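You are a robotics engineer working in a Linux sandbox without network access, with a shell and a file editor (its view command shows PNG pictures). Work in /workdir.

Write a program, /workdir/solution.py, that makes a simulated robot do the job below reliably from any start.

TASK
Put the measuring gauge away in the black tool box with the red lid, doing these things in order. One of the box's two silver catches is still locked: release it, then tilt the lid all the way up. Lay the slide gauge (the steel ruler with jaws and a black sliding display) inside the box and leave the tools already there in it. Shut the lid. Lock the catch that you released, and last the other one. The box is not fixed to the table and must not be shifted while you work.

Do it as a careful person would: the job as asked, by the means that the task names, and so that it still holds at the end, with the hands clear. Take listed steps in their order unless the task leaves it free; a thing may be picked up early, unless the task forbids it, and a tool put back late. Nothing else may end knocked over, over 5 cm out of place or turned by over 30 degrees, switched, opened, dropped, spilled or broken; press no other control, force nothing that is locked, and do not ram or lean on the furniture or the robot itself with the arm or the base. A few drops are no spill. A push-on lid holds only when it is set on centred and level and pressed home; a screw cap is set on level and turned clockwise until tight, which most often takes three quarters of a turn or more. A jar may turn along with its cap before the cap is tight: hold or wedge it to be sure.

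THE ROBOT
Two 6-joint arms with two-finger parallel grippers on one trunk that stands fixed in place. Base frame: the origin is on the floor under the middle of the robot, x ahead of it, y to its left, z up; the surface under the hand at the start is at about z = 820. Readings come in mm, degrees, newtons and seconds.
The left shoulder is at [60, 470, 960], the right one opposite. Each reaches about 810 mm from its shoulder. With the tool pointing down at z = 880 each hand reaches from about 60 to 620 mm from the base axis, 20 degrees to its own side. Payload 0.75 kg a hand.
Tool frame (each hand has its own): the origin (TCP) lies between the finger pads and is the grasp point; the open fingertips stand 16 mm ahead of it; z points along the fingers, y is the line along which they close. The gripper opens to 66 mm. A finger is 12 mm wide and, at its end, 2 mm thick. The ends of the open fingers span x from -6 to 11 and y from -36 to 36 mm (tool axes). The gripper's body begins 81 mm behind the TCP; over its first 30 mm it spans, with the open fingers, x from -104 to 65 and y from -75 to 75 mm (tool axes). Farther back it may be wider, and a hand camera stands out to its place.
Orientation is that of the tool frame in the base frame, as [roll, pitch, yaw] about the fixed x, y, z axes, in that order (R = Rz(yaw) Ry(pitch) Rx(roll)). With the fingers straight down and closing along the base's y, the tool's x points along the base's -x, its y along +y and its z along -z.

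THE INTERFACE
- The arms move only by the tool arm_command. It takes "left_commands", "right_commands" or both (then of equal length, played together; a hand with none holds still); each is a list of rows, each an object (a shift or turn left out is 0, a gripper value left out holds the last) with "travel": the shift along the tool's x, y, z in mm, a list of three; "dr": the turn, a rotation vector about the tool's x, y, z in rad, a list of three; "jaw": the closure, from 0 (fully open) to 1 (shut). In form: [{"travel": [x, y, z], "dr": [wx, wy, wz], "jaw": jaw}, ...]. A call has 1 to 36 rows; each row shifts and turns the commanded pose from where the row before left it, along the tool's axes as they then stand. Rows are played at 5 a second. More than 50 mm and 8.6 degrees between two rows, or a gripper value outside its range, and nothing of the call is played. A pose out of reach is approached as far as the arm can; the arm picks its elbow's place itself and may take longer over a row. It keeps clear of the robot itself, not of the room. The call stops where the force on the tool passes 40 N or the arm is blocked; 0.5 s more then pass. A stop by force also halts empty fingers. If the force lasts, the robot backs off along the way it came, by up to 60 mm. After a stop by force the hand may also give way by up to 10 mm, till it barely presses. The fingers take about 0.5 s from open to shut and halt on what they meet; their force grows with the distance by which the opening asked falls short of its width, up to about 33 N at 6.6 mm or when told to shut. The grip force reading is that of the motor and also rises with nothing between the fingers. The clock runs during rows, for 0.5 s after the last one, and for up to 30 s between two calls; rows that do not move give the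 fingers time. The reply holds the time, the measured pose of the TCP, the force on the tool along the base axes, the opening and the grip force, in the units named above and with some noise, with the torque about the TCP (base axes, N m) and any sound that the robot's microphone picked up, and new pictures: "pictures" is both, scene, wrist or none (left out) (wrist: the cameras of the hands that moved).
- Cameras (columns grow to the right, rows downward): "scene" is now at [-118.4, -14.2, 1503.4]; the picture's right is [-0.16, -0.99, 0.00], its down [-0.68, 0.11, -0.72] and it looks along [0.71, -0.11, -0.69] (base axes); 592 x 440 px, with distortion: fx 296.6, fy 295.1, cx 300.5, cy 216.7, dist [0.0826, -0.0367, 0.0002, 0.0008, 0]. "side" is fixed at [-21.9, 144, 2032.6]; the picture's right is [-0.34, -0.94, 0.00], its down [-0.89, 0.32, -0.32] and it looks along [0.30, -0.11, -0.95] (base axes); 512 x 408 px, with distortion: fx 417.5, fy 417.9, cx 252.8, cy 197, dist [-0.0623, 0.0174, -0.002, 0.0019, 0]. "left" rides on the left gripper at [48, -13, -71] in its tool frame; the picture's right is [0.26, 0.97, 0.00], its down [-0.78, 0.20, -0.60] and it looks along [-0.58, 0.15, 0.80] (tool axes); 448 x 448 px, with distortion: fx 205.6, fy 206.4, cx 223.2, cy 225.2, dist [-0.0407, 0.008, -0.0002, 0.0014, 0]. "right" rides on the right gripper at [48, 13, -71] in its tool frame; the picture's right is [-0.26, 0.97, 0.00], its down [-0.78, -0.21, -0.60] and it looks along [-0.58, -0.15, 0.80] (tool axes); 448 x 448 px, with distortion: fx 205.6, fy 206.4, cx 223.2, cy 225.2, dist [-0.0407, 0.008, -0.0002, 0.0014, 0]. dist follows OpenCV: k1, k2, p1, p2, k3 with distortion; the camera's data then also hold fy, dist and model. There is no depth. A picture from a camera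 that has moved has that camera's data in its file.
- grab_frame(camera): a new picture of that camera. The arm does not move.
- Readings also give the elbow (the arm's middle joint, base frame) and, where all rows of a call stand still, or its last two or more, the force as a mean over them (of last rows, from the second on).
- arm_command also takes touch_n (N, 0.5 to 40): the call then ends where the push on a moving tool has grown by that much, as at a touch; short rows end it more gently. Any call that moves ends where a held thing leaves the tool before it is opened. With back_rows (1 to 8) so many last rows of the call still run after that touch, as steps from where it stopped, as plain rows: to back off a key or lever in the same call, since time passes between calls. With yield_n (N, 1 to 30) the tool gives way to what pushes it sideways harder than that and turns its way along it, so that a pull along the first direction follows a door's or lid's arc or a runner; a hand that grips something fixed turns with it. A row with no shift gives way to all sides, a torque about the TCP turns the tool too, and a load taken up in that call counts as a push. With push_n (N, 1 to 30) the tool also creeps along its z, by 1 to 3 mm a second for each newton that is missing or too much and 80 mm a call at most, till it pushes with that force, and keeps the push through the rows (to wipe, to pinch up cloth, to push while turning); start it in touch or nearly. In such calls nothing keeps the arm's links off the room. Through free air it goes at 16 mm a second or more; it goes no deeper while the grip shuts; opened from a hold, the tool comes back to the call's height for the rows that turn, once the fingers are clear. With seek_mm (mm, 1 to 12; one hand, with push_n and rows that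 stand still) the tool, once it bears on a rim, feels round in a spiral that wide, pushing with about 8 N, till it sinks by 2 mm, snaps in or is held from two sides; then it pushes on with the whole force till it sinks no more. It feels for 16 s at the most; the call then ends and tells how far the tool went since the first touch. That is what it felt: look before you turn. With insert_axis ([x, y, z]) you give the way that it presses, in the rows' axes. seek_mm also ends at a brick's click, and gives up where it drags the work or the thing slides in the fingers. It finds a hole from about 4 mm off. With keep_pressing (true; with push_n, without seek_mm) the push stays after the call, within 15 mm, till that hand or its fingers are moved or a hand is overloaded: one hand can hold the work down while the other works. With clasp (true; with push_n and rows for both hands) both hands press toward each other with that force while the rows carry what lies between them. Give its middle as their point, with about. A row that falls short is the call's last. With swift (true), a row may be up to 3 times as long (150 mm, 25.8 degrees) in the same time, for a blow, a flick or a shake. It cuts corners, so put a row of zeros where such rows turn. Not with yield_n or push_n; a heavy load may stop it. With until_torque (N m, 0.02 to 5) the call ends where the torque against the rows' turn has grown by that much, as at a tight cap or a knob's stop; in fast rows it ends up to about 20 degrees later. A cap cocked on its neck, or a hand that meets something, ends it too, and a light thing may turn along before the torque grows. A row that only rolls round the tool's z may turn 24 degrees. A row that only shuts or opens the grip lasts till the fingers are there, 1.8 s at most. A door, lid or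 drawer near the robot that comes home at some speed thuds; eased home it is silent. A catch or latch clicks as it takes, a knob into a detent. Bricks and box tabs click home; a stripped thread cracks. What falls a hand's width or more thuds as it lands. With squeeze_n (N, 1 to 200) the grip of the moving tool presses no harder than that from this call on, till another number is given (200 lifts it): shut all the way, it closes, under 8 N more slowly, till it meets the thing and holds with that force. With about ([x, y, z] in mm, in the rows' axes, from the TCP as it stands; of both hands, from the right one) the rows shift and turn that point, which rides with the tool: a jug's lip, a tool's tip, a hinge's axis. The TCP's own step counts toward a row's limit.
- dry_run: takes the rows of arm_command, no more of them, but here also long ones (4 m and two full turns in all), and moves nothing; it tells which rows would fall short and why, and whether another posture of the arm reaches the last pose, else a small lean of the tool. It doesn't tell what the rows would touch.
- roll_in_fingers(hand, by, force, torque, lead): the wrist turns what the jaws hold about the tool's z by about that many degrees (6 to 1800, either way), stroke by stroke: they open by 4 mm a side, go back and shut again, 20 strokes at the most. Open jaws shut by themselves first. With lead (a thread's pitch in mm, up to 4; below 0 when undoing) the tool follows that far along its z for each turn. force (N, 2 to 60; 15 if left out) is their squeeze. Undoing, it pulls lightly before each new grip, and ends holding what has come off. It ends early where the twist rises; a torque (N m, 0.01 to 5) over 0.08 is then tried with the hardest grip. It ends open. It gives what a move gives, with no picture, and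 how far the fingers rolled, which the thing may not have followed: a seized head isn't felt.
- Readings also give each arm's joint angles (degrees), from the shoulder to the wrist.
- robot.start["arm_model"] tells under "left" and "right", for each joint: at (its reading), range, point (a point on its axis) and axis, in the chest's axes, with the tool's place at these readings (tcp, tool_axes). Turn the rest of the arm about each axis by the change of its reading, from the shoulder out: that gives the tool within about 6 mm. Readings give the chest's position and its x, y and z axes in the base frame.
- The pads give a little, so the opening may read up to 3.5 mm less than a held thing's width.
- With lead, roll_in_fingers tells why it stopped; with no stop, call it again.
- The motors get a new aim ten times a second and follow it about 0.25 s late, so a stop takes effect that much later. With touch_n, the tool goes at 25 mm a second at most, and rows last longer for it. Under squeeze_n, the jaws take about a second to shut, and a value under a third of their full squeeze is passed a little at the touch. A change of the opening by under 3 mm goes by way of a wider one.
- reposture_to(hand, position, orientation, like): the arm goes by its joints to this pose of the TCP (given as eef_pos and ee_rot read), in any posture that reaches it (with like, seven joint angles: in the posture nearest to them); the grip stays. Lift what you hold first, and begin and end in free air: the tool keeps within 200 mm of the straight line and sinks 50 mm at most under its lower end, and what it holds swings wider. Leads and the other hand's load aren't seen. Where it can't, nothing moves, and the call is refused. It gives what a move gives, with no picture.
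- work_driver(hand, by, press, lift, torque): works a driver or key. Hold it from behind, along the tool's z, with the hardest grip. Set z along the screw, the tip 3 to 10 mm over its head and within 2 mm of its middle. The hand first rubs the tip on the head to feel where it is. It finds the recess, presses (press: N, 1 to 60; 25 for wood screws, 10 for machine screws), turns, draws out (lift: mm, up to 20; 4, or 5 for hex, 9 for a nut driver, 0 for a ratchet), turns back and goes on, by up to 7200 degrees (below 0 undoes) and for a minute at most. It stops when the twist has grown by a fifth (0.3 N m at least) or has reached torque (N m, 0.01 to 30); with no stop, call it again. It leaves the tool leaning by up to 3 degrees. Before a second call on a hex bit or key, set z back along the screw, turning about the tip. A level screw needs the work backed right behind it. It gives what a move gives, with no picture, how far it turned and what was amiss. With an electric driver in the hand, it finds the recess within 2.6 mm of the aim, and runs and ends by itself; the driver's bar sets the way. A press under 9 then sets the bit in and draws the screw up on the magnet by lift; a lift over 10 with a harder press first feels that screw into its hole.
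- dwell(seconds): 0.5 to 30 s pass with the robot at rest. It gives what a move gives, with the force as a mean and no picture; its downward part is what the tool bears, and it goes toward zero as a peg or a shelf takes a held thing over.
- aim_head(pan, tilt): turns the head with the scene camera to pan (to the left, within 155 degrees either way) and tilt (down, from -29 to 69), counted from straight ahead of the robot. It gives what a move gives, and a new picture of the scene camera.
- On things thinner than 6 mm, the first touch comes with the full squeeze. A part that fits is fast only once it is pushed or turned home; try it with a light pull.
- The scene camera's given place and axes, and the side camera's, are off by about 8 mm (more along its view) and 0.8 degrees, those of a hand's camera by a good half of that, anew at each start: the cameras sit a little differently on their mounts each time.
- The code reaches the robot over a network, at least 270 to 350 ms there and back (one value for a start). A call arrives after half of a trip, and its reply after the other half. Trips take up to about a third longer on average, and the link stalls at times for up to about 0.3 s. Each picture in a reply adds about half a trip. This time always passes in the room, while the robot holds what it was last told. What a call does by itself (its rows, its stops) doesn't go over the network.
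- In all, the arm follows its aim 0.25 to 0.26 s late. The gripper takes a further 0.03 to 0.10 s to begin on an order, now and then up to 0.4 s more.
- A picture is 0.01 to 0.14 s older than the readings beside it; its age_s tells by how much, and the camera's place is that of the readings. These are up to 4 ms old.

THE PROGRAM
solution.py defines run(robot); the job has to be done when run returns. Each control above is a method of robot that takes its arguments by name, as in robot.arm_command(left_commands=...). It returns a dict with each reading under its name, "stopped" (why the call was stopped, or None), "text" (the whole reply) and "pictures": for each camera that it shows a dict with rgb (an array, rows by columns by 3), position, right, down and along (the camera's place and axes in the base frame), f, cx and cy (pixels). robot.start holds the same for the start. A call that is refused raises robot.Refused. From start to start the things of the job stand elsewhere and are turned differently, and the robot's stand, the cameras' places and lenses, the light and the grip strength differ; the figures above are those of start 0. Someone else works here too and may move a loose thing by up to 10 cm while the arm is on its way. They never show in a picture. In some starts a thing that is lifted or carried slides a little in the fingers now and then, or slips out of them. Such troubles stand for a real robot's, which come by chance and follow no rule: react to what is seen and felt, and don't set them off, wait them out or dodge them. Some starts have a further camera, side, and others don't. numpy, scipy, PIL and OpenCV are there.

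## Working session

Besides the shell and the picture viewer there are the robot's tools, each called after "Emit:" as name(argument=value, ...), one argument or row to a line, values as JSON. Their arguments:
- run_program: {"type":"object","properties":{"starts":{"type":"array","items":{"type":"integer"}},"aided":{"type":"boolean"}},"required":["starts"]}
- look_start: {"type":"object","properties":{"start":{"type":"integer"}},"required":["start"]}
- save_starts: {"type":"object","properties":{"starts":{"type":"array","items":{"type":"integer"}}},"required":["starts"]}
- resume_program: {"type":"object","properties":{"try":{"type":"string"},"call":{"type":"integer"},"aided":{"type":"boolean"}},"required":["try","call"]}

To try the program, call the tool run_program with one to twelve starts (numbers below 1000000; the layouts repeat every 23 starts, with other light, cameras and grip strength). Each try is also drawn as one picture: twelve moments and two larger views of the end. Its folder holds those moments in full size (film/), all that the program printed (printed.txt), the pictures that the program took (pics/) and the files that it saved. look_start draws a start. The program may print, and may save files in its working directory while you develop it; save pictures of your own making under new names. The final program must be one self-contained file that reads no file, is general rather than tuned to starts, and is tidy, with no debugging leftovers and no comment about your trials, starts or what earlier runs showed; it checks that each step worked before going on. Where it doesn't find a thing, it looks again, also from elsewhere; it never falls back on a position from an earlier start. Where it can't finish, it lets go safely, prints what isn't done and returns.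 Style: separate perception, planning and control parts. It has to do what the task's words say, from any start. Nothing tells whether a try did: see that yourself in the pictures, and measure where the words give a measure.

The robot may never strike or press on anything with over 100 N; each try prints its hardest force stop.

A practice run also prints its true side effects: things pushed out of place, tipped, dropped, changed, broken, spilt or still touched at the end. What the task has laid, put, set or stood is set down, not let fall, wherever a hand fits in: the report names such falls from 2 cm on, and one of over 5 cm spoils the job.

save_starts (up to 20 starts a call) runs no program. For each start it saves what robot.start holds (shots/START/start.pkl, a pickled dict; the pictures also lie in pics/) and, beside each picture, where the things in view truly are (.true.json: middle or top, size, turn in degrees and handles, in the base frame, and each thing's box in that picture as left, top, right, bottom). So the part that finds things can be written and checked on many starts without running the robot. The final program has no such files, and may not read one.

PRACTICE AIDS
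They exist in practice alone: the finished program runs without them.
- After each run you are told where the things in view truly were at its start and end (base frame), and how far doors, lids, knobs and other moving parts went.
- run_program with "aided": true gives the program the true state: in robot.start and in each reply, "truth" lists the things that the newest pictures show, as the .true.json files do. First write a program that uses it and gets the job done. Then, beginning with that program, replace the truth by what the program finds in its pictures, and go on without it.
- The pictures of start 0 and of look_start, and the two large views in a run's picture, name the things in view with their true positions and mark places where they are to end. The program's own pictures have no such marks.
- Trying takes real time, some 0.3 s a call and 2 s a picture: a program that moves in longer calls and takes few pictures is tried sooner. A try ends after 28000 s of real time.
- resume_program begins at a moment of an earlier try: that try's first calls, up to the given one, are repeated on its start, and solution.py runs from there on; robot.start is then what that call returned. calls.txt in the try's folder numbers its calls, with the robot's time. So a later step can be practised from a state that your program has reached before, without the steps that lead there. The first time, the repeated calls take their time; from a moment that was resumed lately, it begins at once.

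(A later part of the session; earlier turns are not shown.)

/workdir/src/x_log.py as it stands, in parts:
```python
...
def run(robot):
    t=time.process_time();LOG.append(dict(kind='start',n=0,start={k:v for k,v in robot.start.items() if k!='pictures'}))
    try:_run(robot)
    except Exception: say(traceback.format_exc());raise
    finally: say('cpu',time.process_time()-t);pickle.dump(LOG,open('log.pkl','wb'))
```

Emit:
run_program(
  starts=[24,25,6,7,8,9,10,12,13,15,17,22],
  aided=true,
)

```text
start 24: the program crashed; ended at 236 s after 90 calls; force stops 0; side effects: slide gauge jaw is still touched; picture: runs/012_start24/film.png
truly, at the start (base frame, mm): left catch middle [346.0, 203.0, 938.0], turned to 0.1 degrees (shut 0.0, open 70.0); tool box lid middle [458.0, 93.0, 978.0], turned to -0.0 degrees (shut 0.0, open 105.0); slide gauge middle [316.0, -217.0, 826.0], turned 142.0 degrees; right catch middle [332.0, -17.0, 912.0], turned to 70.0 degrees (shut 0.0, open 70.0); spray bottle trigger middle [630.0, -519.0, 1000.0], turned to -0.0 degrees (shut 0.0, open 20.0); sliding jaw middle [353.0, -268.0, 828.0], slid to 0.0 (shut 0.0, open 125.0); spray bottle middle [620.0, -490.0, 932.0], turned 110.0 degrees; folded tyre middle [598.0, 598.0, 857.0], turned -91.0 degrees
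truly, at the end (base frame, mm): left catch middle [332.0, 203.0, 912.0], turned to 70.0 degrees (shut 0.0, open 70.0); tool box lid middle [626.0, 93.0, 1031.0], turned to 105.0 degrees (shut 0.0, open 105.0); slide gauge middle [262.0, 101.0, 903.0], turned 90.0 degrees; tool box top [460.0, 93.0, 824.0], turned -90.0 degrees; right catch middle [332.0, -17.0, 912.0], turned to 70.0 degrees (shut 0.0, open 70.0); sliding jaw middle [245.0, 40.0, 905.0], slid to -0.0 (shut 0.0, open 125.0); grip paste tin middle [410.0, -52.0, 837.0], turned -90.0 degrees; tool box middle [459.0, 93.0, 882.0], turned -90.0 degrees; insulating tape middle [480.0, -37.0, 833.0], turned -90.0 degrees; tape measure middle [420.0, 243.0, 857.0], turned -90.0 degrees; torque wrench middle [520.0, 101.0, 840.0], turned -90.0 degrees; folded tyre middle [598.0, 598.0, 857.0], turned -91.0 degrees
truly, parts that move: left catch turns from 0 (shut) to 70 (open) degrees: 0.1 at the start, 0.1 to 70 on the way, 70 at the end; tool box lid turns from 0 (shut) to 105 (open) degrees: -0 at the start, -0 to 105 on the way, 105 at the end; right catch turns from 0 (shut) to 70 (open) degrees: 70 at the start, 70 to 70 on the way, 70 at the end; spray bottle trigger turns from 0 (shut) to 20 (open) degrees: -0 at the start, -0 to -0 on the way, -0 at the end; sliding jaw slides from 0 (shut) to 125 (open) mm: 0 at the start, 0 to 0 on the way, -0 at the end; red rebound knob turns from 0 (shut) to 180 (open) degrees: 0 at the start, 0 to 0 on the way, 0 at the end
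Traceback (most recent call last):
  File "solution.py", line 1650, in run
    try:_run(robot)
        ~~~~^^^^^^^
  File "solution.py", line 1587, in run
    j.open_lid();j.stow_gauge();j.shut_lid();j.lock_catch('left');j.lock_catch('right');j.rig.park('right')
                 ~~~~~~~~~~~~^^
  File "solution.py", line 1573, in stow_gauge
    self.lay(side, (places, on_table))
    ~~~~~~~~^^^^^^^^^^^^^^^^^^^^^^^^^^
  File "solution.py", line 1550, in lay
    rig.travel(side, backed(place @ self.grasp, *approach))
    ~~~~~~~~~~^^^^^^^^^^^^^^^^^^^^^^^^^^^^^^^^^^^^^^^^^^^^^
  File "solution.py", line 1253, in travel
    self.travel_to_posture(side, self.calibration.joints_for(side, tool))
    ~~~~~~~~~~~~~~~~~~~~~~^^^^^^^^^^^^^^^^^^^^^^^^^^^^^^^^^^^^^^^^^^^^^^^
  File "solution.py", line 1262, in travel_to_posture
    self.play(side, plan_route(self.scene, side, joints), BRISK)
                    ~~~~~~~~~~^^^^^^^^^^^^^^^^^^^^^^^^^^
  File "solution.py", line 914, in plan_route
    raise Trouble(f"the {side} arm has no clear way")
<run_path>.Trouble: the right arm has no clear way

start 25: the program ran to its end; ended at 527 s after 209 calls; force stops 0; side effects: none; picture: runs/012_start25/film.png
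truly, at the start (base frame, mm): left catch middle [396.0, 140.0, 938.0], turned to 0.1 degrees (shut 0.0, open 70.0); tool box lid middle [508.0, 30.0, 978.0], turned to -0.0 degrees (shut 0.0, open 105.0); slide gauge middle [345.0, -483.0, 826.0], turned -120.0 degrees; right catch middle [382.0, -80.0, 912.0], turned to 70.0 degrees (shut 0.0, open 70.0); sliding jaw middle [390.0, -439.0, 828.0], slid to 0.0 (shut 0.0, open 125.0); spray bottle trigger middle [680.0, -569.0, 1000.0], turned to -0.0 degrees (shut 0.0, open 20.0)
truly, at the end (base frame, mm): left catch middle [396.0, 140.0, 938.0], turned to 0.1 degrees (shut 0.0, open 70.0); tool box lid middle [508.0, 30.0, 978.0], turned to -0.0 degrees (shut 0.0, open 105.0); slide gauge middle [526.0, 55.0, 830.0], turned 90.0 degrees; right catch middle [396.0, -80.0, 938.0], turned to 0.1 degrees (shut 0.0, open 70.0); spray bottle trigger middle [680.0, -569.0, 1000.0], turned to -0.0 degrees (shut 0.0, open 20.0)
truly, parts that move: left catch turns from 0 (shut) to 70 (open) degrees: 0.1 at the start, 0.1 to 70 on the way, 0.1 at the end; tool box lid turns from 0 (shut) to 105 (open) degrees: -0 at the start, -0 to 105 on the way, -0 at the end; right catch turns from 0 (shut) to 70 (open) degrees: 70 at the start, 0.1 to 70 on the way, 0.1 at the end; sliding jaw slides from 0 (shut) to 125 (open) mm: 0 at the start, 0 to 0.6 on the way, 0.4 at the end; spray bottle trigger turns from 0 (shut) to 20 (open) degrees: -0 at the start, -0 to -0 on the way, -0 at the end; red rebound knob turns from 0 (shut) to 180 (open) degrees: 0 at the start, 0 to 0 on the way, 0 at the end

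start 6: the program ran to its end; ended at 408 s after 164 calls; force stops 0; side effects: none; picture: runs/012_start6/film.png
truly, at the start (base frame, mm): left catch middle [300.0, 130.0, 938.0], turned to 0.1 degrees (shut 0.0, open 70.0); tool box lid middle [412.0, 20.0, 978.0], turned to -0.0 degrees (shut 0.0, open 105.0); slide gauge middle [325.0, -280.0, 826.0], turned 35.0 degrees; right catch middle [286.0, -90.0, 912.0], turned to 70.0 degrees (shut 0.0, open 70.0); spray bottle trigger middle [630.0, -519.0, 1000.0], turned to -0.0 degrees (shut 0.0, open 20.0); sliding jaw middle [265.0, -301.0, 828.0], slid to 0.0 (shut 0.0, open 125.0); spray bottle middle [620.0, -490.0, 932.0], turned 110.0 degrees; folded tyre middle [598.0, 598.0, 857.0], turned -91.0 degrees
truly, at the end (base frame, mm): left catch middle [301.0, 130.0, 938.0], turned to 0.1 degrees (shut 0.0, open 70.0); tool box lid middle [412.0, 20.0, 978.0], turned to -0.0 degrees (shut 0.0, open 105.0); slide gauge middle [441.0, 86.0, 830.0], turned 82.0 degrees; right catch middle [300.0, -90.0, 938.0], turned to 0.1 degrees (shut 0.0, open 70.0); spray bottle trigger middle [630.0, -519.0, 1000.0], turned to -0.0 degrees (shut 0.0, open 20.0); spray bottle middle [620.0, -490.0, 932.0], turned 110.0 degrees; folded tyre middle [598.0, 598.0, 857.0], turned -91.0 degrees
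truly, parts that move: left catch turns from 0 (shut) to 70 (open) degrees: 0.1 at the start, 0.1 to 70 on the way, 0.1 at the end; tool box lid turns from 0 (shut) to 105 (open) degrees: -0 at the start, -0 to 105 on the way, -0 at the end; right catch turns from 0 (shut) to 70 (open) degrees: 70 at the start, 0.1 to 70 on the way, 0.1 at the end; spray bottle trigger turns from 0 (shut) to 20 (open) degrees: -0 at the start, -0 to -0 on the way, -0 at the end; sliding jaw slides from 0 (shut) to 125 (open) mm: 0 at the start, 0 to 0.4 on the way, 0.3 at the end; red rebound knob turns from 0 (shut) to 180 (open) degrees: 0 at the start, 0 to 0 on the way, 0 at the end

start 7: the program ran to its end; ended at 395 s after 150 calls; force stops 0; side effects: none; picture: runs/012_start7/film.png
truly, at the start (base frame, mm): left catch middle [346.0, 98.0, 938.0], turned to 0.1 degrees (shut 0.0, open 70.0); tool box lid middle [458.0, -12.0, 978.0], turned to -0.0 degrees (shut 0.0, open 105.0); slide gauge middle [419.0, -398.0, 826.0], turned -164.0 degrees; right catch middle [332.0, -122.0, 912.0], turned to 70.0 degrees (shut 0.0, open 70.0); spray bottle trigger middle [630.0, -519.0, 1000.0], turned to -0.0 degrees (shut 0.0, open 20.0); sliding jaw middle [482.0, -397.0, 828.0], slid to 0.0 (shut 0.0, open 125.0); spray bottle middle [620.0, -490.0, 932.0], turned 110.0 degrees; folded tyre middle [598.0, 598.0, 857.0], turned -91.0 degrees
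truly, at the end (base frame, mm): left catch middle [347.0, 98.0, 938.0], turned to 0.1 degrees (shut 0.0, open 70.0); tool box lid middle [458.0, -12.0, 978.0], turned to -0.0 degrees (shut 0.0, open 105.0); slide gauge middle [441.0, -2.0, 830.0], turned -99.0 degrees; right catch middle [346.0, -122.0, 938.0], turned to 0.1 degrees (shut 0.0, open 70.0); spray bottle trigger middle [630.0, -519.0, 1000.0], turned to -0.0 degrees (shut 0.0, open 20.0); spray bottle middle [620.0, -490.0, 932.0], turned 110.0 degrees
truly, parts that move: left catch turns from 0 (shut) to 70 (open) degrees: 0.1 at the start, 0.1 to 70 on the way, 0.1 at the end; tool box lid turns from 0 (shut) to 105 (open) degrees: -0 at the start, -0 to 105 on the way, -0 at the end; right catch turns from 0 (shut) to 70 (open) degrees: 70 at the start, 0.1 to 70 on the way, 0.1 at the end; spray bottle trigger turns from 0 (shut) to 20 (open) degrees: -0 at the start, -0 to -0 on the way, -0 at the end; sliding jaw slides from 0 (shut) to 125 (open) mm: 0 at the start, 0 to 0 on the way, 0 at the end; red rebound knob turns from 0 (shut) to 180 (open) degrees: 0 at the start, 0 to 0 on the way, 0 at the end

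start 8: the program crashed; ended at 146 s after 56 calls; force stops 0; side effects: none; picture: runs/012_start8/film.png
truly, at the start (base frame, mm): left catch middle [314.0, 130.0, 938.0], turned to 0.1 degrees (shut 0.0, open 70.0); tool box lid middle [426.0, 20.0, 978.0], turned to -0.0 degrees (shut 0.0, open 105.0); slide gauge middle [280.0, -383.0, 826.0], turned -99.0 degrees; right catch middle [300.0, -90.0, 912.0], turned to 70.0 degrees (shut 0.0, open 70.0); sliding jaw middle [306.0, -325.0, 828.0], slid to 0.0 (shut 0.0, open 125.0); spray bottle trigger middle [630.0, -519.0, 1000.0], turned to -0.0 degrees (shut 0.0, open 20.0); spray bottle middle [620.0, -490.0, 932.0], turned 110.0 degrees; folded tyre middle [598.0, 598.0, 857.0], turned -91.0 degrees
truly, at the end (base frame, mm): left catch middle [300.0, 130.0, 912.0], turned to 70.0 degrees (shut 0.0, open 70.0); tool box lid middle [594.0, 20.0, 1031.0], turned to 105.0 degrees (shut 0.0, open 105.0); slide gauge middle [280.0, -383.0, 826.0], turned -99.0 degrees; tool box top [428.0, 20.0, 824.0], turned -90.0 degrees; right catch middle [300.0, -90.0, 912.0], turned to 70.0 degrees (shut 0.0, open 70.0); tool box middle [427.0, 20.0, 882.0], turned -90.0 degrees; torque wrench middle [488.0, 28.0, 840.0], turned -90.0 degrees; insulating tape middle [448.0, -110.0, 833.0], turned -90.0 degrees; tape measure middle [388.0, 170.0, 857.0], turned -90.0 degrees; grip paste tin middle [378.0, -125.0, 837.0], turned -90.0 degrees; sliding jaw middle [306.0, -325.0, 828.0], slid to 0.0 (shut 0.0, open 125.0); spray bottle trigger middle [630.0, -519.0, 1000.0], turned to -0.0 degrees (shut 0.0, open 20.0); spray bottle middle [620.0, -490.0, 932.0], turned 110.0 degrees; thru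 axle middle [660.0, 333.0, 864.0], turned -41.0 degrees
truly, parts that move: left catch turns from 0 (shut) to 70 (open) degrees: 0.1 at the start, 0.1 to 70 on the way, 70 at the end; tool box lid turns from 0 (shut) to 105 (open) degrees: -0 at the start, -0 to 105 on the way, 105 at the end; right catch turns from 0 (shut) to 70 (open) degrees: 70 at the start, 70 to 70 on the way, 70 at the end; sliding jaw slides from 0 (shut) to 125 (open) mm: 0 at the start, 0 to 0 on the way, 0 at the end; spray bottle trigger turns from 0 (shut) to 20 (open) degrees: -0 at the start, -0 to -0 on the way, -0 at the end; red rebound knob turns from 0 (shut) to 180 (open) degrees: 0 at the start, 0 to 0 on the way, 0 at the end
Traceback (most recent call last):
  File "solution.py", line 1650, in run
    try:_run(robot)
        ~~~~^^^^^^^
  File "solution.py", line 1587, in run
    j.open_lid();j.stow_gauge();j.shut_lid();j.lock_catch('left');j.lock_catch('right');j.rig.park('right')
                 ~~~~~~~~~~~~^^
  File "solution.py", line 1569, in stow_gauge
    side, grasp, places = plan_carriage(self.scene, gauge, in_box, on_table)
                          ~~~~~~~~~~~~~^^^^^^^^^^^^^^^^^^^^^^^^^^^^^^^^^^^^^
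  File "solution.py", line 1630, in g
    r=f(*a,**k);say('   ',name,*show(r));return r
  File "solution.py", line 1096, in plan_carriage
    return cheapest(options, lambda option: option[0], "carry the gauge")[1]
           ~~~~~~~~^^^^^^^^^^^^^^^^^^^^^^^^^^^^^^^^^^^^^^^^^^^^^^^^^^^^^^
  File "solution.py", line 921, in cheapest
    raise Trouble(f"no hand has reach and room to {what}")
<run_path>.Trouble: no hand has reach and room to carry the gauge

start 9: the program crashed; ended at 148 s after 56 calls; force stops 0; side effects: none; picture: runs/012_start9/film.png
truly, at the start (base frame, mm): left catch middle [265.0, 180.0, 938.0], turned to 0.1 degrees (shut 0.0, open 70.0); tool box lid middle [377.0, 70.0, 978.0], turned to -0.0 degrees (shut 0.0, open 105.0); slide gauge middle [432.0, -369.0, 826.0], turned -80.0 degrees; right catch middle [251.0, -40.0, 912.0], turned to 70.0 degrees (shut 0.0, open 70.0); spray bottle trigger middle [630.0, -469.0, 1000.0], turned to -0.0 degrees (shut 0.0, open 20.0); sliding jaw middle [438.0, -306.0, 828.0], slid to 0.0 (shut 0.0, open 125.0); spray bottle middle [620.0, -440.0, 932.0], turned 110.0 degrees
truly, at the end (base frame, mm): left catch middle [251.0, 180.0, 912.0], turned to 70.0 degrees (shut 0.0, open 70.0); tool box lid middle [545.0, 70.0, 1031.0], turned to 105.0 degrees (shut 0.0, open 105.0); slide gauge middle [432.0, -369.0, 826.0], turned -80.0 degrees; tool box top [379.0, 70.0, 824.0], turned -90.0 degrees; right catch middle [251.0, -40.0, 912.0], turned to 70.0 degrees (shut 0.0, open 70.0); tool box middle [378.0, 70.0, 882.0], turned -90.0 degrees; torque wrench middle [439.0, 78.0, 840.0], turned -90.0 degrees; insulating tape middle [399.0, -60.0, 833.0], turned -90.0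 degrees; grip paste tin middle [329.0, -75.0, 837.0], turned -90.0 degrees; tape measure middle [339.0, 220.0, 857.0], turned -90.0 degrees; spray bottle trigger middle [630.0, -469.0, 1000.0], turned to -0.0 degrees (shut 0.0, open 20.0); sliding jaw middle [438.0, -306.0, 828.0], slid to 0.0 (shut 0.0, open 125.0); spray bottle middle [620.0, -440.0, 932.0], turned 110.0 degrees; thru axle middle [660.0, 383.0, 864.0], turned -41.0 degrees
truly, parts that move: left catch turns from 0 (shut) to 70 (open) degrees: 0.1 at the start, 0.1 to 70 on the way, 70 at the end; tool box lid turns from 0 (shut) to 105 (open) degrees: -0 at the start, -0 to 105 on the way, 105 at the end; right catch turns from 0 (shut) to 70 (open) degrees: 70 at the start, 70 to 70 on the way, 70 at the end; spray bottle trigger turns from 0 (shut) to 20 (open) degrees: -0 at the start, -0 to -0 on the way, -0 at the end; sliding jaw slides from 0 (shut) to 125 (open) mm: 0 at the start, 0 to 0 on the way, 0 at the end; red rebound knob turns from 0 (shut) to 180 (open) degrees: 0 at the start, 0 to 0 on the way, 0 at the end
Traceback (most recent call last):
  File "solution.py", line 1650, in run
    try:_run(robot)
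        ~~~~^^^^^^^
  File "solution.py", line 1587, in run
    j.open_lid();j.stow_gauge();j.shut_lid();j.lock_catch('left');j.lock_catch('right');j.rig.park('right')
                 ~~~~~~~~~~~~^^
  File "solution.py", line 1569, in stow_gauge
    side, grasp, places = plan_carriage(self.scene, gauge, in_box, on_table)
                          ~~~~~~~~~~~~~^^^^^^^^^^^^^^^^^^^^^^^^^^^^^^^^^^^^^
  File "solution.py", line 1630, in g
    r=f(*a,**k);say('   ',name,*show(r));return r
  File "solution.py", line 1096, in plan_carriage
    return cheapest(options, lambda option: option[0], "carry the gauge")[1]
           ~~~~~~~~^^^^^^^^^^^^^^^^^^^^^^^^^^^^^^^^^^^^^^^^^^^^^^^^^^^^^^
  File "solution.py", line 921, in cheapest
    raise Trouble(f"no hand has reach and room to {what}")
<run_path>.Trouble: no hand has reach and room to carry the gauge

start 10: the program crashed; ended at 144 s after 56 calls; force stops 0; side effects: none; picture: runs/012_start10/film.png
truly, at the start (base frame, mm): left catch middle [321.0, 180.0, 938.0], turned to 0.1 degrees (shut 0.0, open 70.0); tool box lid middle [433.0, 70.0, 978.0], turned to -0.0 degrees (shut 0.0, open 105.0); slide gauge middle [469.0, -415.0, 826.0], turned -4.0 degrees; right catch middle [307.0, -40.0, 912.0], turned to 70.0 degrees (shut 0.0, open 70.0); sliding jaw middle [409.0, -394.0, 828.0], slid to 0.0 (shut 0.0, open 125.0)
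truly, at the end (base frame, mm): left catch middle [307.0, 180.0, 912.0], turned to 70.0 degrees (shut 0.0, open 70.0); tool box lid middle [601.0, 70.0, 1031.0], turned to 105.0 degrees (shut 0.0, open 105.0); slide gauge middle [469.0, -415.0, 826.0], turned -4.0 degrees; tool box top [435.0, 70.0, 824.0], turned -90.0 degrees; right catch middle [307.0, -40.0, 912.0], turned to 70.0 degrees (shut 0.0, open 70.0); tool box middle [434.0, 70.0, 882.0], turned -90.0 degrees; torque wrench middle [495.0, 78.0, 840.0], turned -90.0 degrees; insulating tape middle [455.0, -60.0, 833.0], turned -90.0 degrees; grip paste tin middle [385.0, -75.0, 837.0], turned -90.0 degrees; tape measure middle [395.0, 220.0, 857.0], turned -90.0 degrees; sliding jaw middle [409.0, -394.0, 828.0], slid to 0.0 (shut 0.0, open 125.0)
truly, parts that move: left catch turns from 0 (shut) to 70 (open) degrees: 0.1 at the start, 0.1 to 70 on the way, 70 at the end; tool box lid turns from 0 (shut) to 105 (open) degrees: -0 at the start, -0 to 105 on the way, 105 at the end; right catch turns from 0 (shut) to 70 (open) degrees: 70 at the start, 70 to 70 on the way, 70 at the end; sliding jaw slides from 0 (shut) to 125 (open) mm: 0 at the start, 0 to 0 on the way, 0 at the end; spray bottle trigger turns from 0 (shut) to 20 (open) degrees: -0 at the start, -0 to -0 on the way, -0 at the end
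Traceback (most recent call last):
  File "solution.py", line 1650, in run
    try:_run(robot)
        ~~~~^^^^^^^
  File "solution.py", line 1587, in run
    j.open_lid();j.stow_gauge();j.shut_lid();j.lock_catch('left');j.lock_catch('right');j.rig.park('right')
                 ~~~~~~~~~~~~^^
  File "solution.py", line 1569, in stow_gauge
    side, grasp, places = plan_carriage(self.scene, gauge, in_box, on_table)
                          ~~~~~~~~~~~~~^^^^^^^^^^^^^^^^^^^^^^^^^^^^^^^^^^^^^
  File "solution.py", line 1630, in g
    r=f(*a,**k);say('   ',name,*show(r));return r
  File "solution.py", line 1096, in plan_carriage
    return cheapest(options, lambda option: option[0], "carry the gauge")[1]
           ~~~~~~~~^^^^^^^^^^^^^^^^^^^^^^^^^^^^^^^^^^^^^^^^^^^^^^^^^^^^^^
  File "solution.py", line 921, in cheapest
    raise Trouble(f"no hand has reach and room to {what}")
<run_path>.Trouble: no hand has reach and room to carry the gauge

start 12: the program ran to its end; ended at 384 s after 150 calls; force stops 0; side effects: none; picture: runs/012_start12/film.png
truly, at the start (base frame, mm): left catch middle [346.0, 24.0, 938.0], turned to 0.1 degrees (shut 0.0, open 70.0); tool box lid middle [458.0, -86.0, 978.0], turned to -0.0 degrees (shut 0.0, open 105.0); slide gauge middle [374.0, -461.0, 826.0], turned -46.0 degrees; right catch middle [332.0, -196.0, 912.0], turned to 70.0 degrees (shut 0.0, open 70.0); sliding jaw middle [344.0, -405.0, 828.0], slid to 0.0 (shut 0.0, open 125.0); spray bottle trigger middle [630.0, -569.0, 1000.0], turned to -0.0 degrees (shut 0.0, open 20.0); spray bottle middle [620.0, -540.0, 932.0], turned 110.0 degrees; folded tyre middle [598.0, 548.0, 857.0], turned -91.0 degrees
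truly, at the end (base frame, mm): left catch middle [347.0, 24.0, 938.0], turned to 0.1 degrees (shut 0.0, open 70.0); tool box lid middle [458.0, -86.0, 978.0], turned to -0.0 degrees (shut 0.0, open 105.0); slide gauge middle [492.0, -24.0, 830.0], turned 77.0 degrees; right catch middle [346.0, -196.0, 938.0], turned to 0.1 degrees (shut 0.0, open 70.0); spray bottle trigger middle [630.0, -569.0, 1000.0], turned to -0.0 degrees (shut 0.0, open 20.0); spray bottle middle [620.0, -540.0, 932.0], turned 110.0 degrees; folded tyre middle [598.0, 548.0, 857.0], turned -91.0 degrees
truly, parts that move: left catch turns from 0 (shut) to 70 (open) degrees: 0.1 at the start, 0.1 to 70 on the way, 0.1 at the end; tool box lid turns from 0 (shut) to 105 (open) degrees: -0 at the start, -0 to 105 on the way, -0 at the end; right catch turns from 0 (shut) to 70 (open) degrees: 70 at the start, 0.1 to 70 on the way, 0.1 at the end; sliding jaw slides from 0 (shut) to 125 (open) mm: 0 at the start, 0 to 0 on the way, 0 at the end; spray bottle trigger turns from 0 (shut) to 20 (open) degrees: -0 at the start, -0 to -0 on the way, -0 at the end; red rebound knob turns from 0 (shut) to 180 (open) degrees: 0 at the start, 0 to 0 on the way, 0 at the end

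start 13: the program ran to its end; ended at 391 s after 152 calls; force stops 0; side effects: none; picture: runs/012_start13/film.png
truly, at the start (base frame, mm): left catch middle [276.0, 130.0, 938.0], turned to 0.1 degrees (shut 0.0, open 70.0); tool box lid middle [388.0, 20.0, 978.0], turned to -0.0 degrees (shut 0.0, open 105.0); slide gauge middle [285.0, -449.0, 826.0], turned -57.0 degrees; right catch middle [262.0, -90.0, 912.0], turned to 70.0 degrees (shut 0.0, open 70.0); sliding jaw middle [266.0, -388.0, 828.0], slid to 0.0 (shut 0.0, open 125.0); spray bottle trigger middle [630.0, -519.0, 1000.0], turned to -0.0 degrees (shut 0.0, open 20.0); spray bottle middle [620.0, -490.0, 932.0], turned 110.0 degrees; folded tyre middle [598.0, 598.0, 857.0], turned -91.0 degrees
truly, at the end (base frame, mm): left catch middle [277.0, 130.0, 938.0], turned to 0.1 degrees (shut 0.0, open 70.0); tool box lid middle [388.0, 20.0, 978.0], turned to -0.0 degrees (shut 0.0, open 105.0); slide gauge middle [412.0, 87.0, 830.0], turned 86.0 degrees; right catch middle [277.0, -90.0, 938.0], turned to 0.1 degrees (shut 0.0, open 70.0); spray bottle trigger middle [630.0, -519.0, 1000.0], turned to -0.0 degrees (shut 0.0, open 20.0); spray bottle middle [620.0, -490.0, 932.0], turned 110.0 degrees
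truly, parts that move: left catch turns from 0 (shut) to 70 (open) degrees: 0.1 at the start, 0.1 to 70 on the way, 0.1 at the end; tool box lid turns from 0 (shut) to 105 (open) degrees: -0 at the start, -0 to 105 on the way, -0 at the end; right catch turns from 0 (shut) to 70 (open) degrees: 70 at the start, 0.1 to 70 on the way, 0.1 at the end; sliding jaw slides from 0 (shut) to 125 (open) mm: 0 at the start, 0 to 0 on the way, 0 at the end; spray bottle trigger turns from 0 (shut) to 20 (open) degrees: -0 at the start, -0 to -0 on the way, -0 at the end; red rebound knob turns from 0 (shut) to 180 (open) degrees: 0 at the start, 0 to 0 on the way, 0 at the end

start 15: the program crashed; ended at 469 s after 179 calls; force stops 0; side effects: none; picture: runs/012_start15/film.png
truly, at the start (base frame, mm): left catch middle [346.0, 288.0, 938.0], turned to 0.1 degrees (shut 0.0, open 70.0); tool box lid middle [458.0, 178.0, 978.0], turned to -0.0 degrees (shut 0.0, open 105.0); slide gauge middle [327.0, -321.0, 826.0], turned -140.0 degrees; right catch middle [332.0, 68.0, 912.0], turned to 70.0 degrees (shut 0.0, open 70.0); spray bottle trigger middle [630.0, -519.0, 1000.0], turned to -0.0 degrees (shut 0.0, open 20.0); sliding jaw middle [385.0, -295.0, 828.0], slid to 0.0 (shut 0.0, open 125.0); spray bottle middle [620.0, -490.0, 932.0], turned 110.0 degrees; folded tyre middle [598.0, 598.0, 857.0], turned -91.0 degrees; tool box middle [459.0, 178.0, 882.0], turned -90.0 degrees
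truly, at the end (base frame, mm): left catch middle [332.0, 288.0, 912.0], turned to 70.0 degrees (shut 0.0, open 70.0); tool box lid middle [626.0, 178.0, 1031.0], turned to 105.0 degrees (shut 0.0, open 105.0); slide gauge middle [259.0, 236.0, 826.0], turned 90.0 degrees; tool box top [460.0, 178.0, 824.0], turned -90.0 degrees; right catch middle [332.0, 68.0, 912.0], turned to 70.0 degrees (shut 0.0, open 70.0); sliding jaw middle [241.0, 175.0, 828.0], slid to 0.0 (shut 0.0, open 125.0); grip paste tin middle [410.0, 33.0, 837.0], turned -90.0 degrees; tool box middle [459.0, 178.0, 882.0], turned -90.0 degrees; tape measure middle [420.0, 328.0, 857.0], turned -90.0 degrees; insulating tape middle [480.0, 48.0, 833.0], turned -90.0 degrees; torque wrench middle [520.0, 186.0, 840.0], turned -90.0 degrees; folded tyre middle [598.0, 598.0, 857.0], turned -91.0 degrees
truly, parts that move: left catch turns from 0 (shut) to 70 (open) degrees: 0.1 at the start, 0.1 to 70 on the way, 70 at the end; tool box lid turns from 0 (shut) to 105 (open) degrees: -0 at the start, -0 to 105 on the way, 105 at the end; right catch turns from 0 (shut) to 70 (open) degrees: 70 at the start, 70 to 70 on the way, 70 at the end; spray bottle trigger turns from 0 (shut) to 20 (open) degrees: -0 at the start, -0 to -0 on the way, -0 at the end; sliding jaw slides from 0 (shut) to 125 (open) mm: 0 at the start, 0 to 0 on the way, 0 at the end
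Traceback (most recent call last):
  File "solution.py", line 1650, in run
    try:_run(robot)
        ~~~~^^^^^^^
  File "solution.py", line 1587, in run
    j.open_lid();j.stow_gauge();j.shut_lid();j.lock_catch('left');j.lock_catch('right');j.rig.park('right')
                 ~~~~~~~~~~~~^^
  File "solution.py", line 1569, in stow_gauge
    side, grasp, places = plan_carriage(self.scene, gauge, in_box, on_table)
                          ~~~~~~~~~~~~~^^^^^^^^^^^^^^^^^^^^^^^^^^^^^^^^^^^^^
  File "solution.py", line 1630, in g
    r=f(*a,**k);say('   ',name,*show(r));return r
  File "solution.py", line 1096, in plan_carriage
    return cheapest(options, lambda option: option[0], "carry the gauge")[1]
           ~~~~~~~~^^^^^^^^^^^^^^^^^^^^^^^^^^^^^^^^^^^^^^^^^^^^^^^^^^^^^^
  File "solution.py", line 921, in cheapest
    raise Trouble(f"no hand has reach and room to {what}")
<run_path>.Trouble: no hand has reach and room to carry the gauge

start 17: the program crashed; ended at 199 s after 74 calls; force stops 0; side effects: slide gauge jaw is still touched; picture: runs/012_start17/film.png
truly, at the start (base frame, mm): left catch middle [346.0, 167.0, 938.0], turned to 0.1 degrees (shut 0.0, open 70.0); tool box lid middle [458.0, 57.0, 978.0], turned to -0.0 degrees (shut 0.0, open 105.0); slide gauge middle [474.0, -266.0, 826.0], turned -38.0 degrees; right catch middle [332.0, -53.0, 912.0], turned to 70.0 degrees (shut 0.0, open 70.0); spray bottle trigger middle [630.0, -519.0, 1000.0], turned to -0.0 degrees (shut 0.0, open 20.0); spray bottle middle [620.0, -490.0, 932.0], turned 110.0 degrees; folded tyre middle [598.0, 598.0, 857.0], turned -91.0 degrees; sliding jaw middle [437.0, -215.0, 828.0], slid to 0.0 (shut 0.0, open 125.0)
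truly, at the end (base frame, mm): left catch middle [332.0, 167.0, 912.0], turned to 70.0 degrees (shut 0.0, open 70.0); tool box lid middle [626.0, 57.0, 1031.0], turned to 105.0 degrees (shut 0.0, open 105.0); slide gauge middle [502.0, -332.0, 899.0], turned -50.0 degrees; tool box top [460.0, 57.0, 824.0], turned -90.0 degrees; right catch middle [332.0, -53.0, 912.0], turned to 70.0 degrees (shut 0.0, open 70.0); sliding jaw middle [476.0, -274.0, 902.0], slid to -0.0 (shut 0.0, open 125.0); grip paste tin middle [410.0, -88.0, 837.0], turned -90.0 degrees; insulating tape middle [480.0, -73.0, 833.0], turned -90.0 degrees; spray bottle middle [620.0, -490.0, 932.0], turned 110.0 degrees; spray bottle trigger middle [630.0, -519.0, 1000.0], turned to -0.0 degrees (shut 0.0, open 20.0); tool box middle [459.0, 57.0, 882.0], turned -90.0 degrees; parts brush middle [760.0, -440.0, 837.0], turned -80.0 degrees; torque wrench middle [520.0, 65.0, 840.0], turned -90.0 degrees; sponge middle [880.0, -330.0, 836.0]; 4 mm hex key middle [860.0, -93.0, 822.0], turned -90.0 degrees; tape measure middle [420.0, 207.0, 857.0], turned -90.0 degrees
truly, parts that move: left catch turns from 0 (shut) to 70 (open) degrees: 0.1 at the start, 0.1 to 70 on the way, 70 at the end; tool box lid turns from 0 (shut) to 105 (open) degrees: -0 at the start, -0 to 105 on the way, 105 at the end; right catch turns from 0 (shut) to 70 (open) degrees: 70 at the start, 70 to 70 on the way, 70 at the end; spray bottle trigger turns from 0 (shut) to 20 (open) degrees: -0 at the start, -0 to -0 on the way, -0 at the end; sliding jaw slides from 0 (shut) to 125 (open) mm: 0 at the start, 0 to 0 on the way, -0 at the end; red rebound knob turns from 0 (shut) to 180 (open) degrees: 0 at the start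, 0 to 0 on the way, 0 at the end
Traceback (most recent call last):
  File "solution.py", line 1650, in run
    try:_run(robot)
        ~~~~^^^^^^^
  File "solution.py", line 1587, in run
    j.open_lid();j.stow_gauge();j.shut_lid();j.lock_catch('left');j.lock_catch('right');j.rig.park('right')
                 ~~~~~~~~~~~~^^
  File "solution.py", line 1573, in stow_gauge
    self.lay(side, (places, on_table))
    ~~~~~~~~^^^^^^^^^^^^^^^^^^^^^^^^^^
  File "solution.py", line 1550, in lay
    rig.travel(side, backed(place @ self.grasp, *approach))
    ~~~~~~~~~~^^^^^^^^^^^^^^^^^^^^^^^^^^^^^^^^^^^^^^^^^^^^^
  File "solution.py", line 1253, in travel
    self.travel_to_posture(side, self.calibration.joints_for(side, tool))
    ~~~~~~~~~~~~~~~~~~~~~~^^^^^^^^^^^^^^^^^^^^^^^^^^^^^^^^^^^^^^^^^^^^^^^
  File "solution.py", line 1262, in travel_to_posture
    self.play(side, plan_route(self.scene, side, joints), BRISK)
                    ~~~~~~~~~~^^^^^^^^^^^^^^^^^^^^^^^^^^
  File "solution.py", line 914, in plan_route
    raise Trouble(f"the {side} arm has no clear way")
<run_path>.Trouble: the right arm has no clear way

start 22: the program crashed; ended at 268 s after 99 calls; force stops 2, the hardest at 40 N; side effects: slide gauge jaw is still touched; picture: runs/012_start22/film.png
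truly, at the start (base frame, mm): left catch middle [346.0, 99.0, 938.0], turned to 0.1 degrees (shut 0.0, open 70.0); tool box lid middle [458.0, -11.0, 978.0], turned to -0.0 degrees (shut 0.0, open 105.0); slide gauge middle [428.0, -443.0, 826.0], turned -145.0 degrees; right catch middle [332.0, -121.0, 912.0], turned to 70.0 degrees (shut 0.0, open 70.0); spray bottle trigger middle [630.0, -519.0, 1000.0], turned to -0.0 degrees (shut 0.0, open 20.0); sliding jaw middle [488.0, -423.0, 828.0], slid to 0.0 (shut 0.0, open 125.0); spray bottle middle [620.0, -490.0, 932.0], turned 110.0 degrees; folded tyre middle [598.0, 598.0, 857.0], turned -91.0 degrees
truly, at the end (base frame, mm): left catch middle [332.0, 99.0, 912.0], turned to 70.0 degrees (shut 0.0, open 70.0); tool box lid middle [626.0, -11.0, 1031.0], turned to 105.0 degrees (shut 0.0, open 105.0); slide gauge middle [383.0, -28.0, 1005.0], turned 5.0 degrees; right catch middle [332.0, -121.0, 912.0], turned to 70.0 degrees (shut 0.0, open 70.0); sliding jaw middle [324.0, -15.0, 986.0], slid to 0.1 (shut 0.0, open 125.0); tool box middle [459.0, -11.0, 882.0], turned -90.0 degrees; tape measure middle [420.0, 139.0, 857.0], turned -90.0 degrees; grip paste tin middle [410.0, -156.0, 837.0], turned -90.0 degrees; torque wrench middle [520.0, -3.0, 840.0], turned -90.0 degrees; insulating tape middle [480.0, -141.0, 833.0], turned -90.0 degrees
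truly, parts that move: left catch turns from 0 (shut) to 70 (open) degrees: 0.1 at the start, 0.1 to 70 on the way, 70 at the end; tool box lid turns from 0 (shut) to 105 (open) degrees: -0 at the start, -0 to 105 on the way, 105 at the end; right catch turns from 0 (shut) to 70 (open) degrees: 70 at the start, 70 to 70 on the way, 70 at the end; spray bottle trigger turns from 0 (shut) to 20 (open) degrees: -0 at the start, -0 to -0 on the way, -0 at the end; sliding jaw slides from 0 (shut) to 125 (open) mm: 0 at the start, 0 to 0.1 on the way, 0.1 at the end; red rebound knob turns from 0 (shut) to 180 (open) degrees: 0 at the start, 0 to 0 on the way, 0 at the end
travel_to_posture
    self.play(side, plan_route(self.scene, side, joints), BRISK)
    ~~~~~~~~~^^^^^^^^^^^^^^^^^^^^^^^^^^^^^^^^^^^^^^^^^^^^^^^^^^^
  File "solution.py", line 1612, in _play
    _play0(self,side,postures,pace,pressing);s=self.servos[side]
    ~~~~~~^^^^^^^^^^^^^^^^^^^^^^^^^^^^^^^^^^
  File "solution.py", line 1227, in play
    self.send(side, rows)
    ~~~~~~~~~^^^^^^^^^^^^
  File "solution.py", line 1221, in send
    raise Stopped(f"the {side} arm was stopped: {reason}")
<run_path>.Stopped: the right arm was stopped: stopped in row 10 (right hand): the force on the tool passed its limit at 40 N (the readings are from after the stop); the commanded pose is now the measured one

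During handling of the above exception, another exception occurred:

Traceback (most recent call last):
  File "solution.py", line 1650, in run
    try:_run(robot)
        ~~~~^^^^^^^
  File "solution.py", line 1587, in run
    j.open_lid();j.stow_gauge();j.shut_lid();j.lock_catch('left');j.lock_catch('right');j.rig.park('right')
                 ~~~~~~~~~~~~^^
  File "solution.py", line 1573, in stow_gauge
    self.lay(side, (places, on_table))
    ~~~~~~~~^^^^^^^^^^^^^^^^^^^^^^^^^^
  File "solution.py", line 1550, in lay
    rig.travel(side, backed(place @ self.grasp, *approach))
    ~~~~~~~~~~^^^^^^^^^^^^^^^^^^^^^^^^^^^^^^^^^^^^^^^^^^^^^
  File "solution.py", line 1253, in travel
    self.travel_to_posture(side, self.calibration.joints_for(side, tool))
    ~~~~~~~~~~~~~~~~~~~~~~^^^^^^^^^^^^^^^^^^^^^^^^^^^^^^^^^^^^^^^^^^^^^^^
  File "solution.py", line 1264, in travel_to_posture
    self.play(side, plan_route(self.scene, side, joints), STEADY)
    ~~~~~~~~~^^^^^^^^^^^^^^^^^^^^^^^^^^^^^^^^^^^^^^^^^^^^^^^^^^^^
  File "solution.py", line 1612, in _play
    _play0(self,side,postures,pace,pressing);s=self.servos[side]
    ~~~~~~^^^^^^^^^^^^^^^^^^^^^^^^^^^^^^^^^^
  File "solution.py", line 1227, in play
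    self.send(side, rows)
    ~~~~~~~~~^^^^^^^^^^^^
  File "solution.py", line 1221, in send
    raise Stopped(f"the {side} arm was stopped: {reason}")
<run_path>.Stopped: the right arm was stopped: stopped in row 15 (right hand): the force on the tool passed its limit at 40 N (the readings are from after the stop); the commanded pose is now the measured one
```

```bash
cd /workdir; sed -i 's/say(traceback.format_exc());raise/say(traceback.format_exc()[-900:])/' src/x_log.py; for s in 22 25 6; do echo == $s; sed -n '/stow_gauge/,/shut_lid/p' runs/012_start$s/out.txt | grep -E "find_gauge|plan_|hold|grip|!!|\?\?" | sed 's/l70.0 r70.0 t105.0 [-0-9,]* [-0-9,]*//' | cut -c1-130; done;  grep -h -E '!!|\?\?' runs/012_start*/out.txt | sed 's/[0-9]\+/N/g' | sort | uniq -c
```

```text
== 22
    plan_carriage right point [-4.2,0.0,-9.1] x [-9.1,0.0,4.2] to (110.0, 55.0)
    find_gauge [33.9,-410.5,14.9] -145.12 tilt [0.5,0.3]
    find_gauge [57.0,-349.3,15.4] -168.32 tilt [0.4,0.4]
    find_gauge [57.0,-349.6,15.3] -168.25 tilt [0.6,0.9]
    plan_carriage right point [-1.7,0.0,-9.8] x [9.8,-0.0,-1.7] to (60.0, 15.0)
    find_gauge [57.2,-351.6,14.5] -168.77 tilt [-0.3,-0.3]
    find_gauge [57.2,-351.5,15.4] -168.77 tilt [-0.5,-0.3]
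    find_gauge [57.0,-351.4,16.2] -168.85 tilt [-0.7,0.2]
71 grip (1.0,) 31.1 32.8 [49.7,-353.0,4.1]  G448,-357,826 y-169.0 t0
    hold tip [-56.0,0.0,2.3] point [-10.0,0.0]
    find_gauge [45.9,-352.6,92.6] -169.52 tilt [-0.4,-0.1]
    hold tip [-56.5,-0.3,0.1] point [-10.4,0.2]
    plan_laying [-220.0,6.0,0.0] 90.0
    find_gauge [-217.8,-48.9,82.0] 90.16 tilt [-0.1,-0.3]
    hold tip [-57.1,-0.2,-0.5] point [-11.0,0.1]
    find_gauge [-219.5,-60.7,47.8] 90.0 tilt [-0.7,0.2]
    hold tip [-56.5,-0.4,0.0] point [-10.2,-0.1]
81 grip (0.3,) 46.1 0.0 [-215.9,-49.4,1.0]  G260,-2,826 y90.0 t0
84 grip (0.0,) 66.0 0.1 [-220.8,-39.5,77.2]  G260,-2,826 y90.0 t0
    find_gauge [-219.1,-58.2,10.8] 89.77 tilt [-0.8,-0.0]
    plan_carriage right point [-4.2,0.0,-9.1] x [-9.1,0.0,4.2] to (110.0, 55.0)
    find_gauge [-218.9,-56.9,9.9] 89.9 tilt [-0.1,0.3]
    find_gauge [-219.0,-55.9,12.8] 89.88 tilt [-0.1,0.3]
    find_gauge [-218.9,-55.8,13.2] 89.86 tilt [-0.2,0.4]
94 grip (1.0,) 31.1 32.8 [-219.5,-48.9,1.8]  G260,-2,826 y90.0 t0
    hold tip [-56.0,0.0,3.5] point [-25.0,0.0]
    find_gauge [-218.1,-29.3,86.0] 89.96 tilt [-0.8,0.8]
    hold tip [-57.0,0.2,0.3] point [-24.6,-0.4]
    plan_laying [-1.8,4.5,4.0] -98.0
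   !! 98 None stopped in row 10 (right hand): the force on the tool passed its limit at 40 N (the readings are from after the stop
   ?? ['stopped in row 10 (right hand): the force on the tool passed its limit at 40 N (the readings are from after the stop); the
   !! 99 None stopped in row 15 (right hand): the force on the tool passed its limit at 40 N (the readings are from after the stop
   ?? ['stopped in row 15 (right hand): the force on the tool passed its limit at 40 N (the readings are from after the stop); the
    self.play(side, plan_route(self.scene, side, joints), BRISK)
    self.play(side, plan_route(self.scene, side, joints), STEADY)
== 25
    plan_carriage right point [-0.9,0.0,-10.0] x [-10.0,0.0,0.9] to (60.0, 15.0)
    find_gauge [-115.2,-467.5,13.9] -119.71 tilt [0.2,0.4]
    find_gauge [-115.8,-468.3,14.7] -119.67 tilt [0.6,0.5]
    find_gauge [-116.0,-468.5,14.3] -119.34 tilt [2.9,0.5]
65 grip (1.0,) 31.1 32.8 [-120.8,-476.7,2.3]  G344,-483,826 y-120.0 t0
    hold tip [-56.0,0.0,1.9] point [-5.0,0.0]
    find_gauge [-116.7,-468.9,95.0] -118.75 tilt [-0.0,1.1]
    hold tip [-54.4,0.3,-1.8] point [-2.0,-0.4]
    plan_laying [-220.0,6.0,0.0] 90.0
    find_gauge [-217.5,-58.0,80.0] 89.57 tilt [-2.2,0.7]
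    hold tip [-54.1,0.1,-1.7] point [-0.8,-1.3]
    find_gauge [-218.5,-59.2,45.8] 90.3 tilt [0.8,0.4]
    hold tip [-54.4,0.1,-1.5] point [-2.0,-1.9]
76 grip (0.3,) 45.9 0.1 [-214.1,-46.1,0.6]  G309,41,826 y89.0 t0
79 grip (0.0,) 65.9 0.0 [-223.3,-45.9,73.2]  G309,41,826 y89.0 t0
    find_gauge [-221.3,-53.5,11.4] 89.69 tilt [0.5,-0.1]
    plan_carriage right point [0.0,0.0,-10.0] x [-10.0,0.0,0.0] to (60.0, 15.0)
    find_gauge [-221.6,-53.7,14.1] 89.55 tilt [-0.7,-0.1]
    find_gauge [-221.4,-53.6,13.1] 89.59 tilt [0.3,0.4]
    find_gauge [-221.3,-54.0,13.9] 89.66 tilt [1.1,0.6]
88 grip (1.0,) 31.3 33.3 [-218.8,-46.1,0.5]  G311,41,826 y90.0 t0
    hold tip [-56.0,0.0,1.5] point [0.0,0.0]
    find_gauge [-221.2,-53.8,91.0] 90.09 tilt [-1.3,0.8]
    hold tip [-56.1,0.3,-2.1] point [2.1,-0.2]
    plan_laying [-20.0,-456.0,0.0] -90.0
    find_gauge [-22.6,-387.2,88.7] -89.85 tilt [0.5,0.2]
    hold tip [-56.3,0.3,-2.4] point [1.0,0.2]
    find_gauge [-21.2,-390.1,50.4] -90.04 tilt [0.2,0.1]
    hold tip [-56.6,0.3,-2.2] point [0.2,0.2]
99 grip (0.3,) 45.4 0.1 [-11.0,-398.8,2.1]  G474,-424,826 y-90.0 t0
102 grip (0.0,) 65.9 0.1 [-20.2,-398.3,75.2]  G474,-424,826 y-90.0 t0
    find_gauge [-15.6,-390.7,14.1] -90.38 tilt [-0.6,0.2]
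    plan_carriage right point [5.0,0.0,-8.7] x [-8.7,0.0,-5.0] to (110.0, 55.0)
    find_gauge [-15.8,-393.1,13.7] -90.19 tilt [-0.2,-0.1]
    find_gauge [-16.1,-391.8,15.5] -90.17 tilt [-0.3,0.5]
    find_gauge [-16.2,-392.2,16.0] -89.92 tilt [0.1,0.6]
111 grip (1.0,) 31.1 33.5 [-17.1,-399.9,5.5]  G473,-425,826 y-90.0 t0
    hold tip [-56.0,0.0,3.9] point [30.0,0.0]
114 grip (0.0,) 65.9 0.1 [-16.1,-370.0,77.8]  G492,-377,826 y-94.0 t0
    find_gauge [7.0,-347.5,11.4] -93.79 tilt [-0.2,0.4]
    plan_carriage right point [5.0,0.0,-8.7] x [-8.7,0.0,-5.0] to (110.0, 55.0)
    find_gauge [6.0,-347.6,13.3] -93.64 tilt [0.0,0.1]
    find_gauge [5.9,-346.2,15.4] -93.73 tilt [-0.1,0.7]
    find_gauge [5.8,-346.3,16.1] -93.76 tilt [-0.3,0.8]
123 grip (1.0,) 31.3 33.3 [4.2,-354.4,4.8]  G491,-377,826 y-94.0 t0
    hold tip [-56.0,0.0,3.9] point [30.0,0.0]
    find_gauge [6.1,-315.9,86.3] -93.11 tilt [-0.2,0.3]
    hold tip [-55.7,0.5,0.5] point [29.7,0.0]
    plan_laying [-6.0,26.0,4.0] 90.0
    find_gauge [-6.6,-93.8,164.7] 89.73 tilt [-0.5,0.3]
    hold tip [-55.8,0.3,0.1] point [29.6,-0.6]
    find_gauge [-1.9,-38.2,52.2] 89.55 tilt [-0.6,0.3]
    hold tip [-55.7,0.3,0.2] point [30.1,-0.7]
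134 grip (0.3,) 45.9 0.0 [-1.5,-28.9,9.4]  G526,56,830 y90.0 t0
137 grip (0.0,) 65.9 0.0 [-7.8,-86.3,154.4]  G526,56,830 y90.0 t0
    find_gauge [-3.5,-36.6,21.0] 89.69 tilt [-1.3,0.1]
== 6
    plan_carriage right point [2.6,0.0,-9.7] x [-9.7,0.0,-2.6] to (110.0, 55.0)
    find_gauge [-152.4,-321.9,15.0] 34.87 tilt [-1.5,0.3]
    find_gauge [-152.9,-323.1,15.7] 35.04 tilt [-0.3,0.3]
    find_gauge [-153.1,-323.1,16.1] 35.19 tilt [-0.4,0.0]
64 grip (1.0,) 31.2 33.0 [-145.7,-319.2,4.4]  G326,-281,826 y35.0 t0
    hold tip [-56.0,0.0,2.7] point [15.0,0.0]
   !! 66 None stopped in row 7 (right hand): the held thing left the tool; the commanded pose is now the measured one
   ?? ['stopped in row 7 (right hand): the held thing left the tool; the commanded pose is now the measured one']
67 grip (0.0,) 66.0 0.1 [-151.0,-319.4,57.5]  G322,-280,826 y34.0 t0
    find_gauge [-155.6,-322.0,14.6] 34.44 tilt [-0.6,0.1]
    plan_carriage right point [2.6,0.0,-9.7] x [-9.7,0.0,-2.6] to (110.0, 55.0)
    find_gauge [-155.3,-321.8,14.1] 34.48 tilt [-0.7,0.3]
    find_gauge [-156.0,-322.4,15.9] 34.52 tilt [-0.4,0.7]
    find_gauge [-155.8,-322.4,15.8] 34.68 tilt [-0.1,-0.1]
76 grip (1.0,) 31.2 32.9 [-148.6,-318.2,4.3]  G323,-281,826 y35.0 t0
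    hold tip [-56.0,0.0,2.7] point [15.0,0.0]
    find_gauge [-169.6,-331.1,91.9] 34.3 tilt [0.2,1.2]
    hold tip [-55.9,0.4,0.4] point [14.8,-0.7]
    plan_laying [7.8,65.5,4.0] 82.0
    find_gauge [-5.5,-24.5,171.9] 82.58 tilt [0.2,0.1]
    hold tip [-56.4,0.4,0.2] point [14.2,-0.5]
    find_gauge [-1.7,0.7,54.5] 81.58 tilt [-1.5,0.5]
    hold tip [-55.7,0.3,-0.2] point [15.1,-0.8]
86 grip (0.3,) 46.2 0.1 [0.4,15.4,9.6]  G440,86,830 y82.0 t0
89 grip (0.0,) 66.0 0.1 [-5.1,-16.6,167.1]  G440,86,830 y82.0 t0
    find_gauge [-0.9,5.5,22.5] 81.92 tilt [-1.4,0.3]
      2    !! N None stopped in row N (right hand): the force on the tool passed its limit at N N (the readings are from after the stop); the commanded pose is now the measured one
      1    !! N None stopped in row N (right hand): the held thing left the tool; the commanded pose is now the measured one
     10    !! N click None
      3    !! N thud None
      2    ?? ['stopped in row N (right hand): the force on the tool passed its limit at N N (the readings are from after the stop); the commanded pose is now the m']
      1    ?? ['stopped in row N (right hand): the held thing left the tool; the commanded pose is now the measured one']
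```

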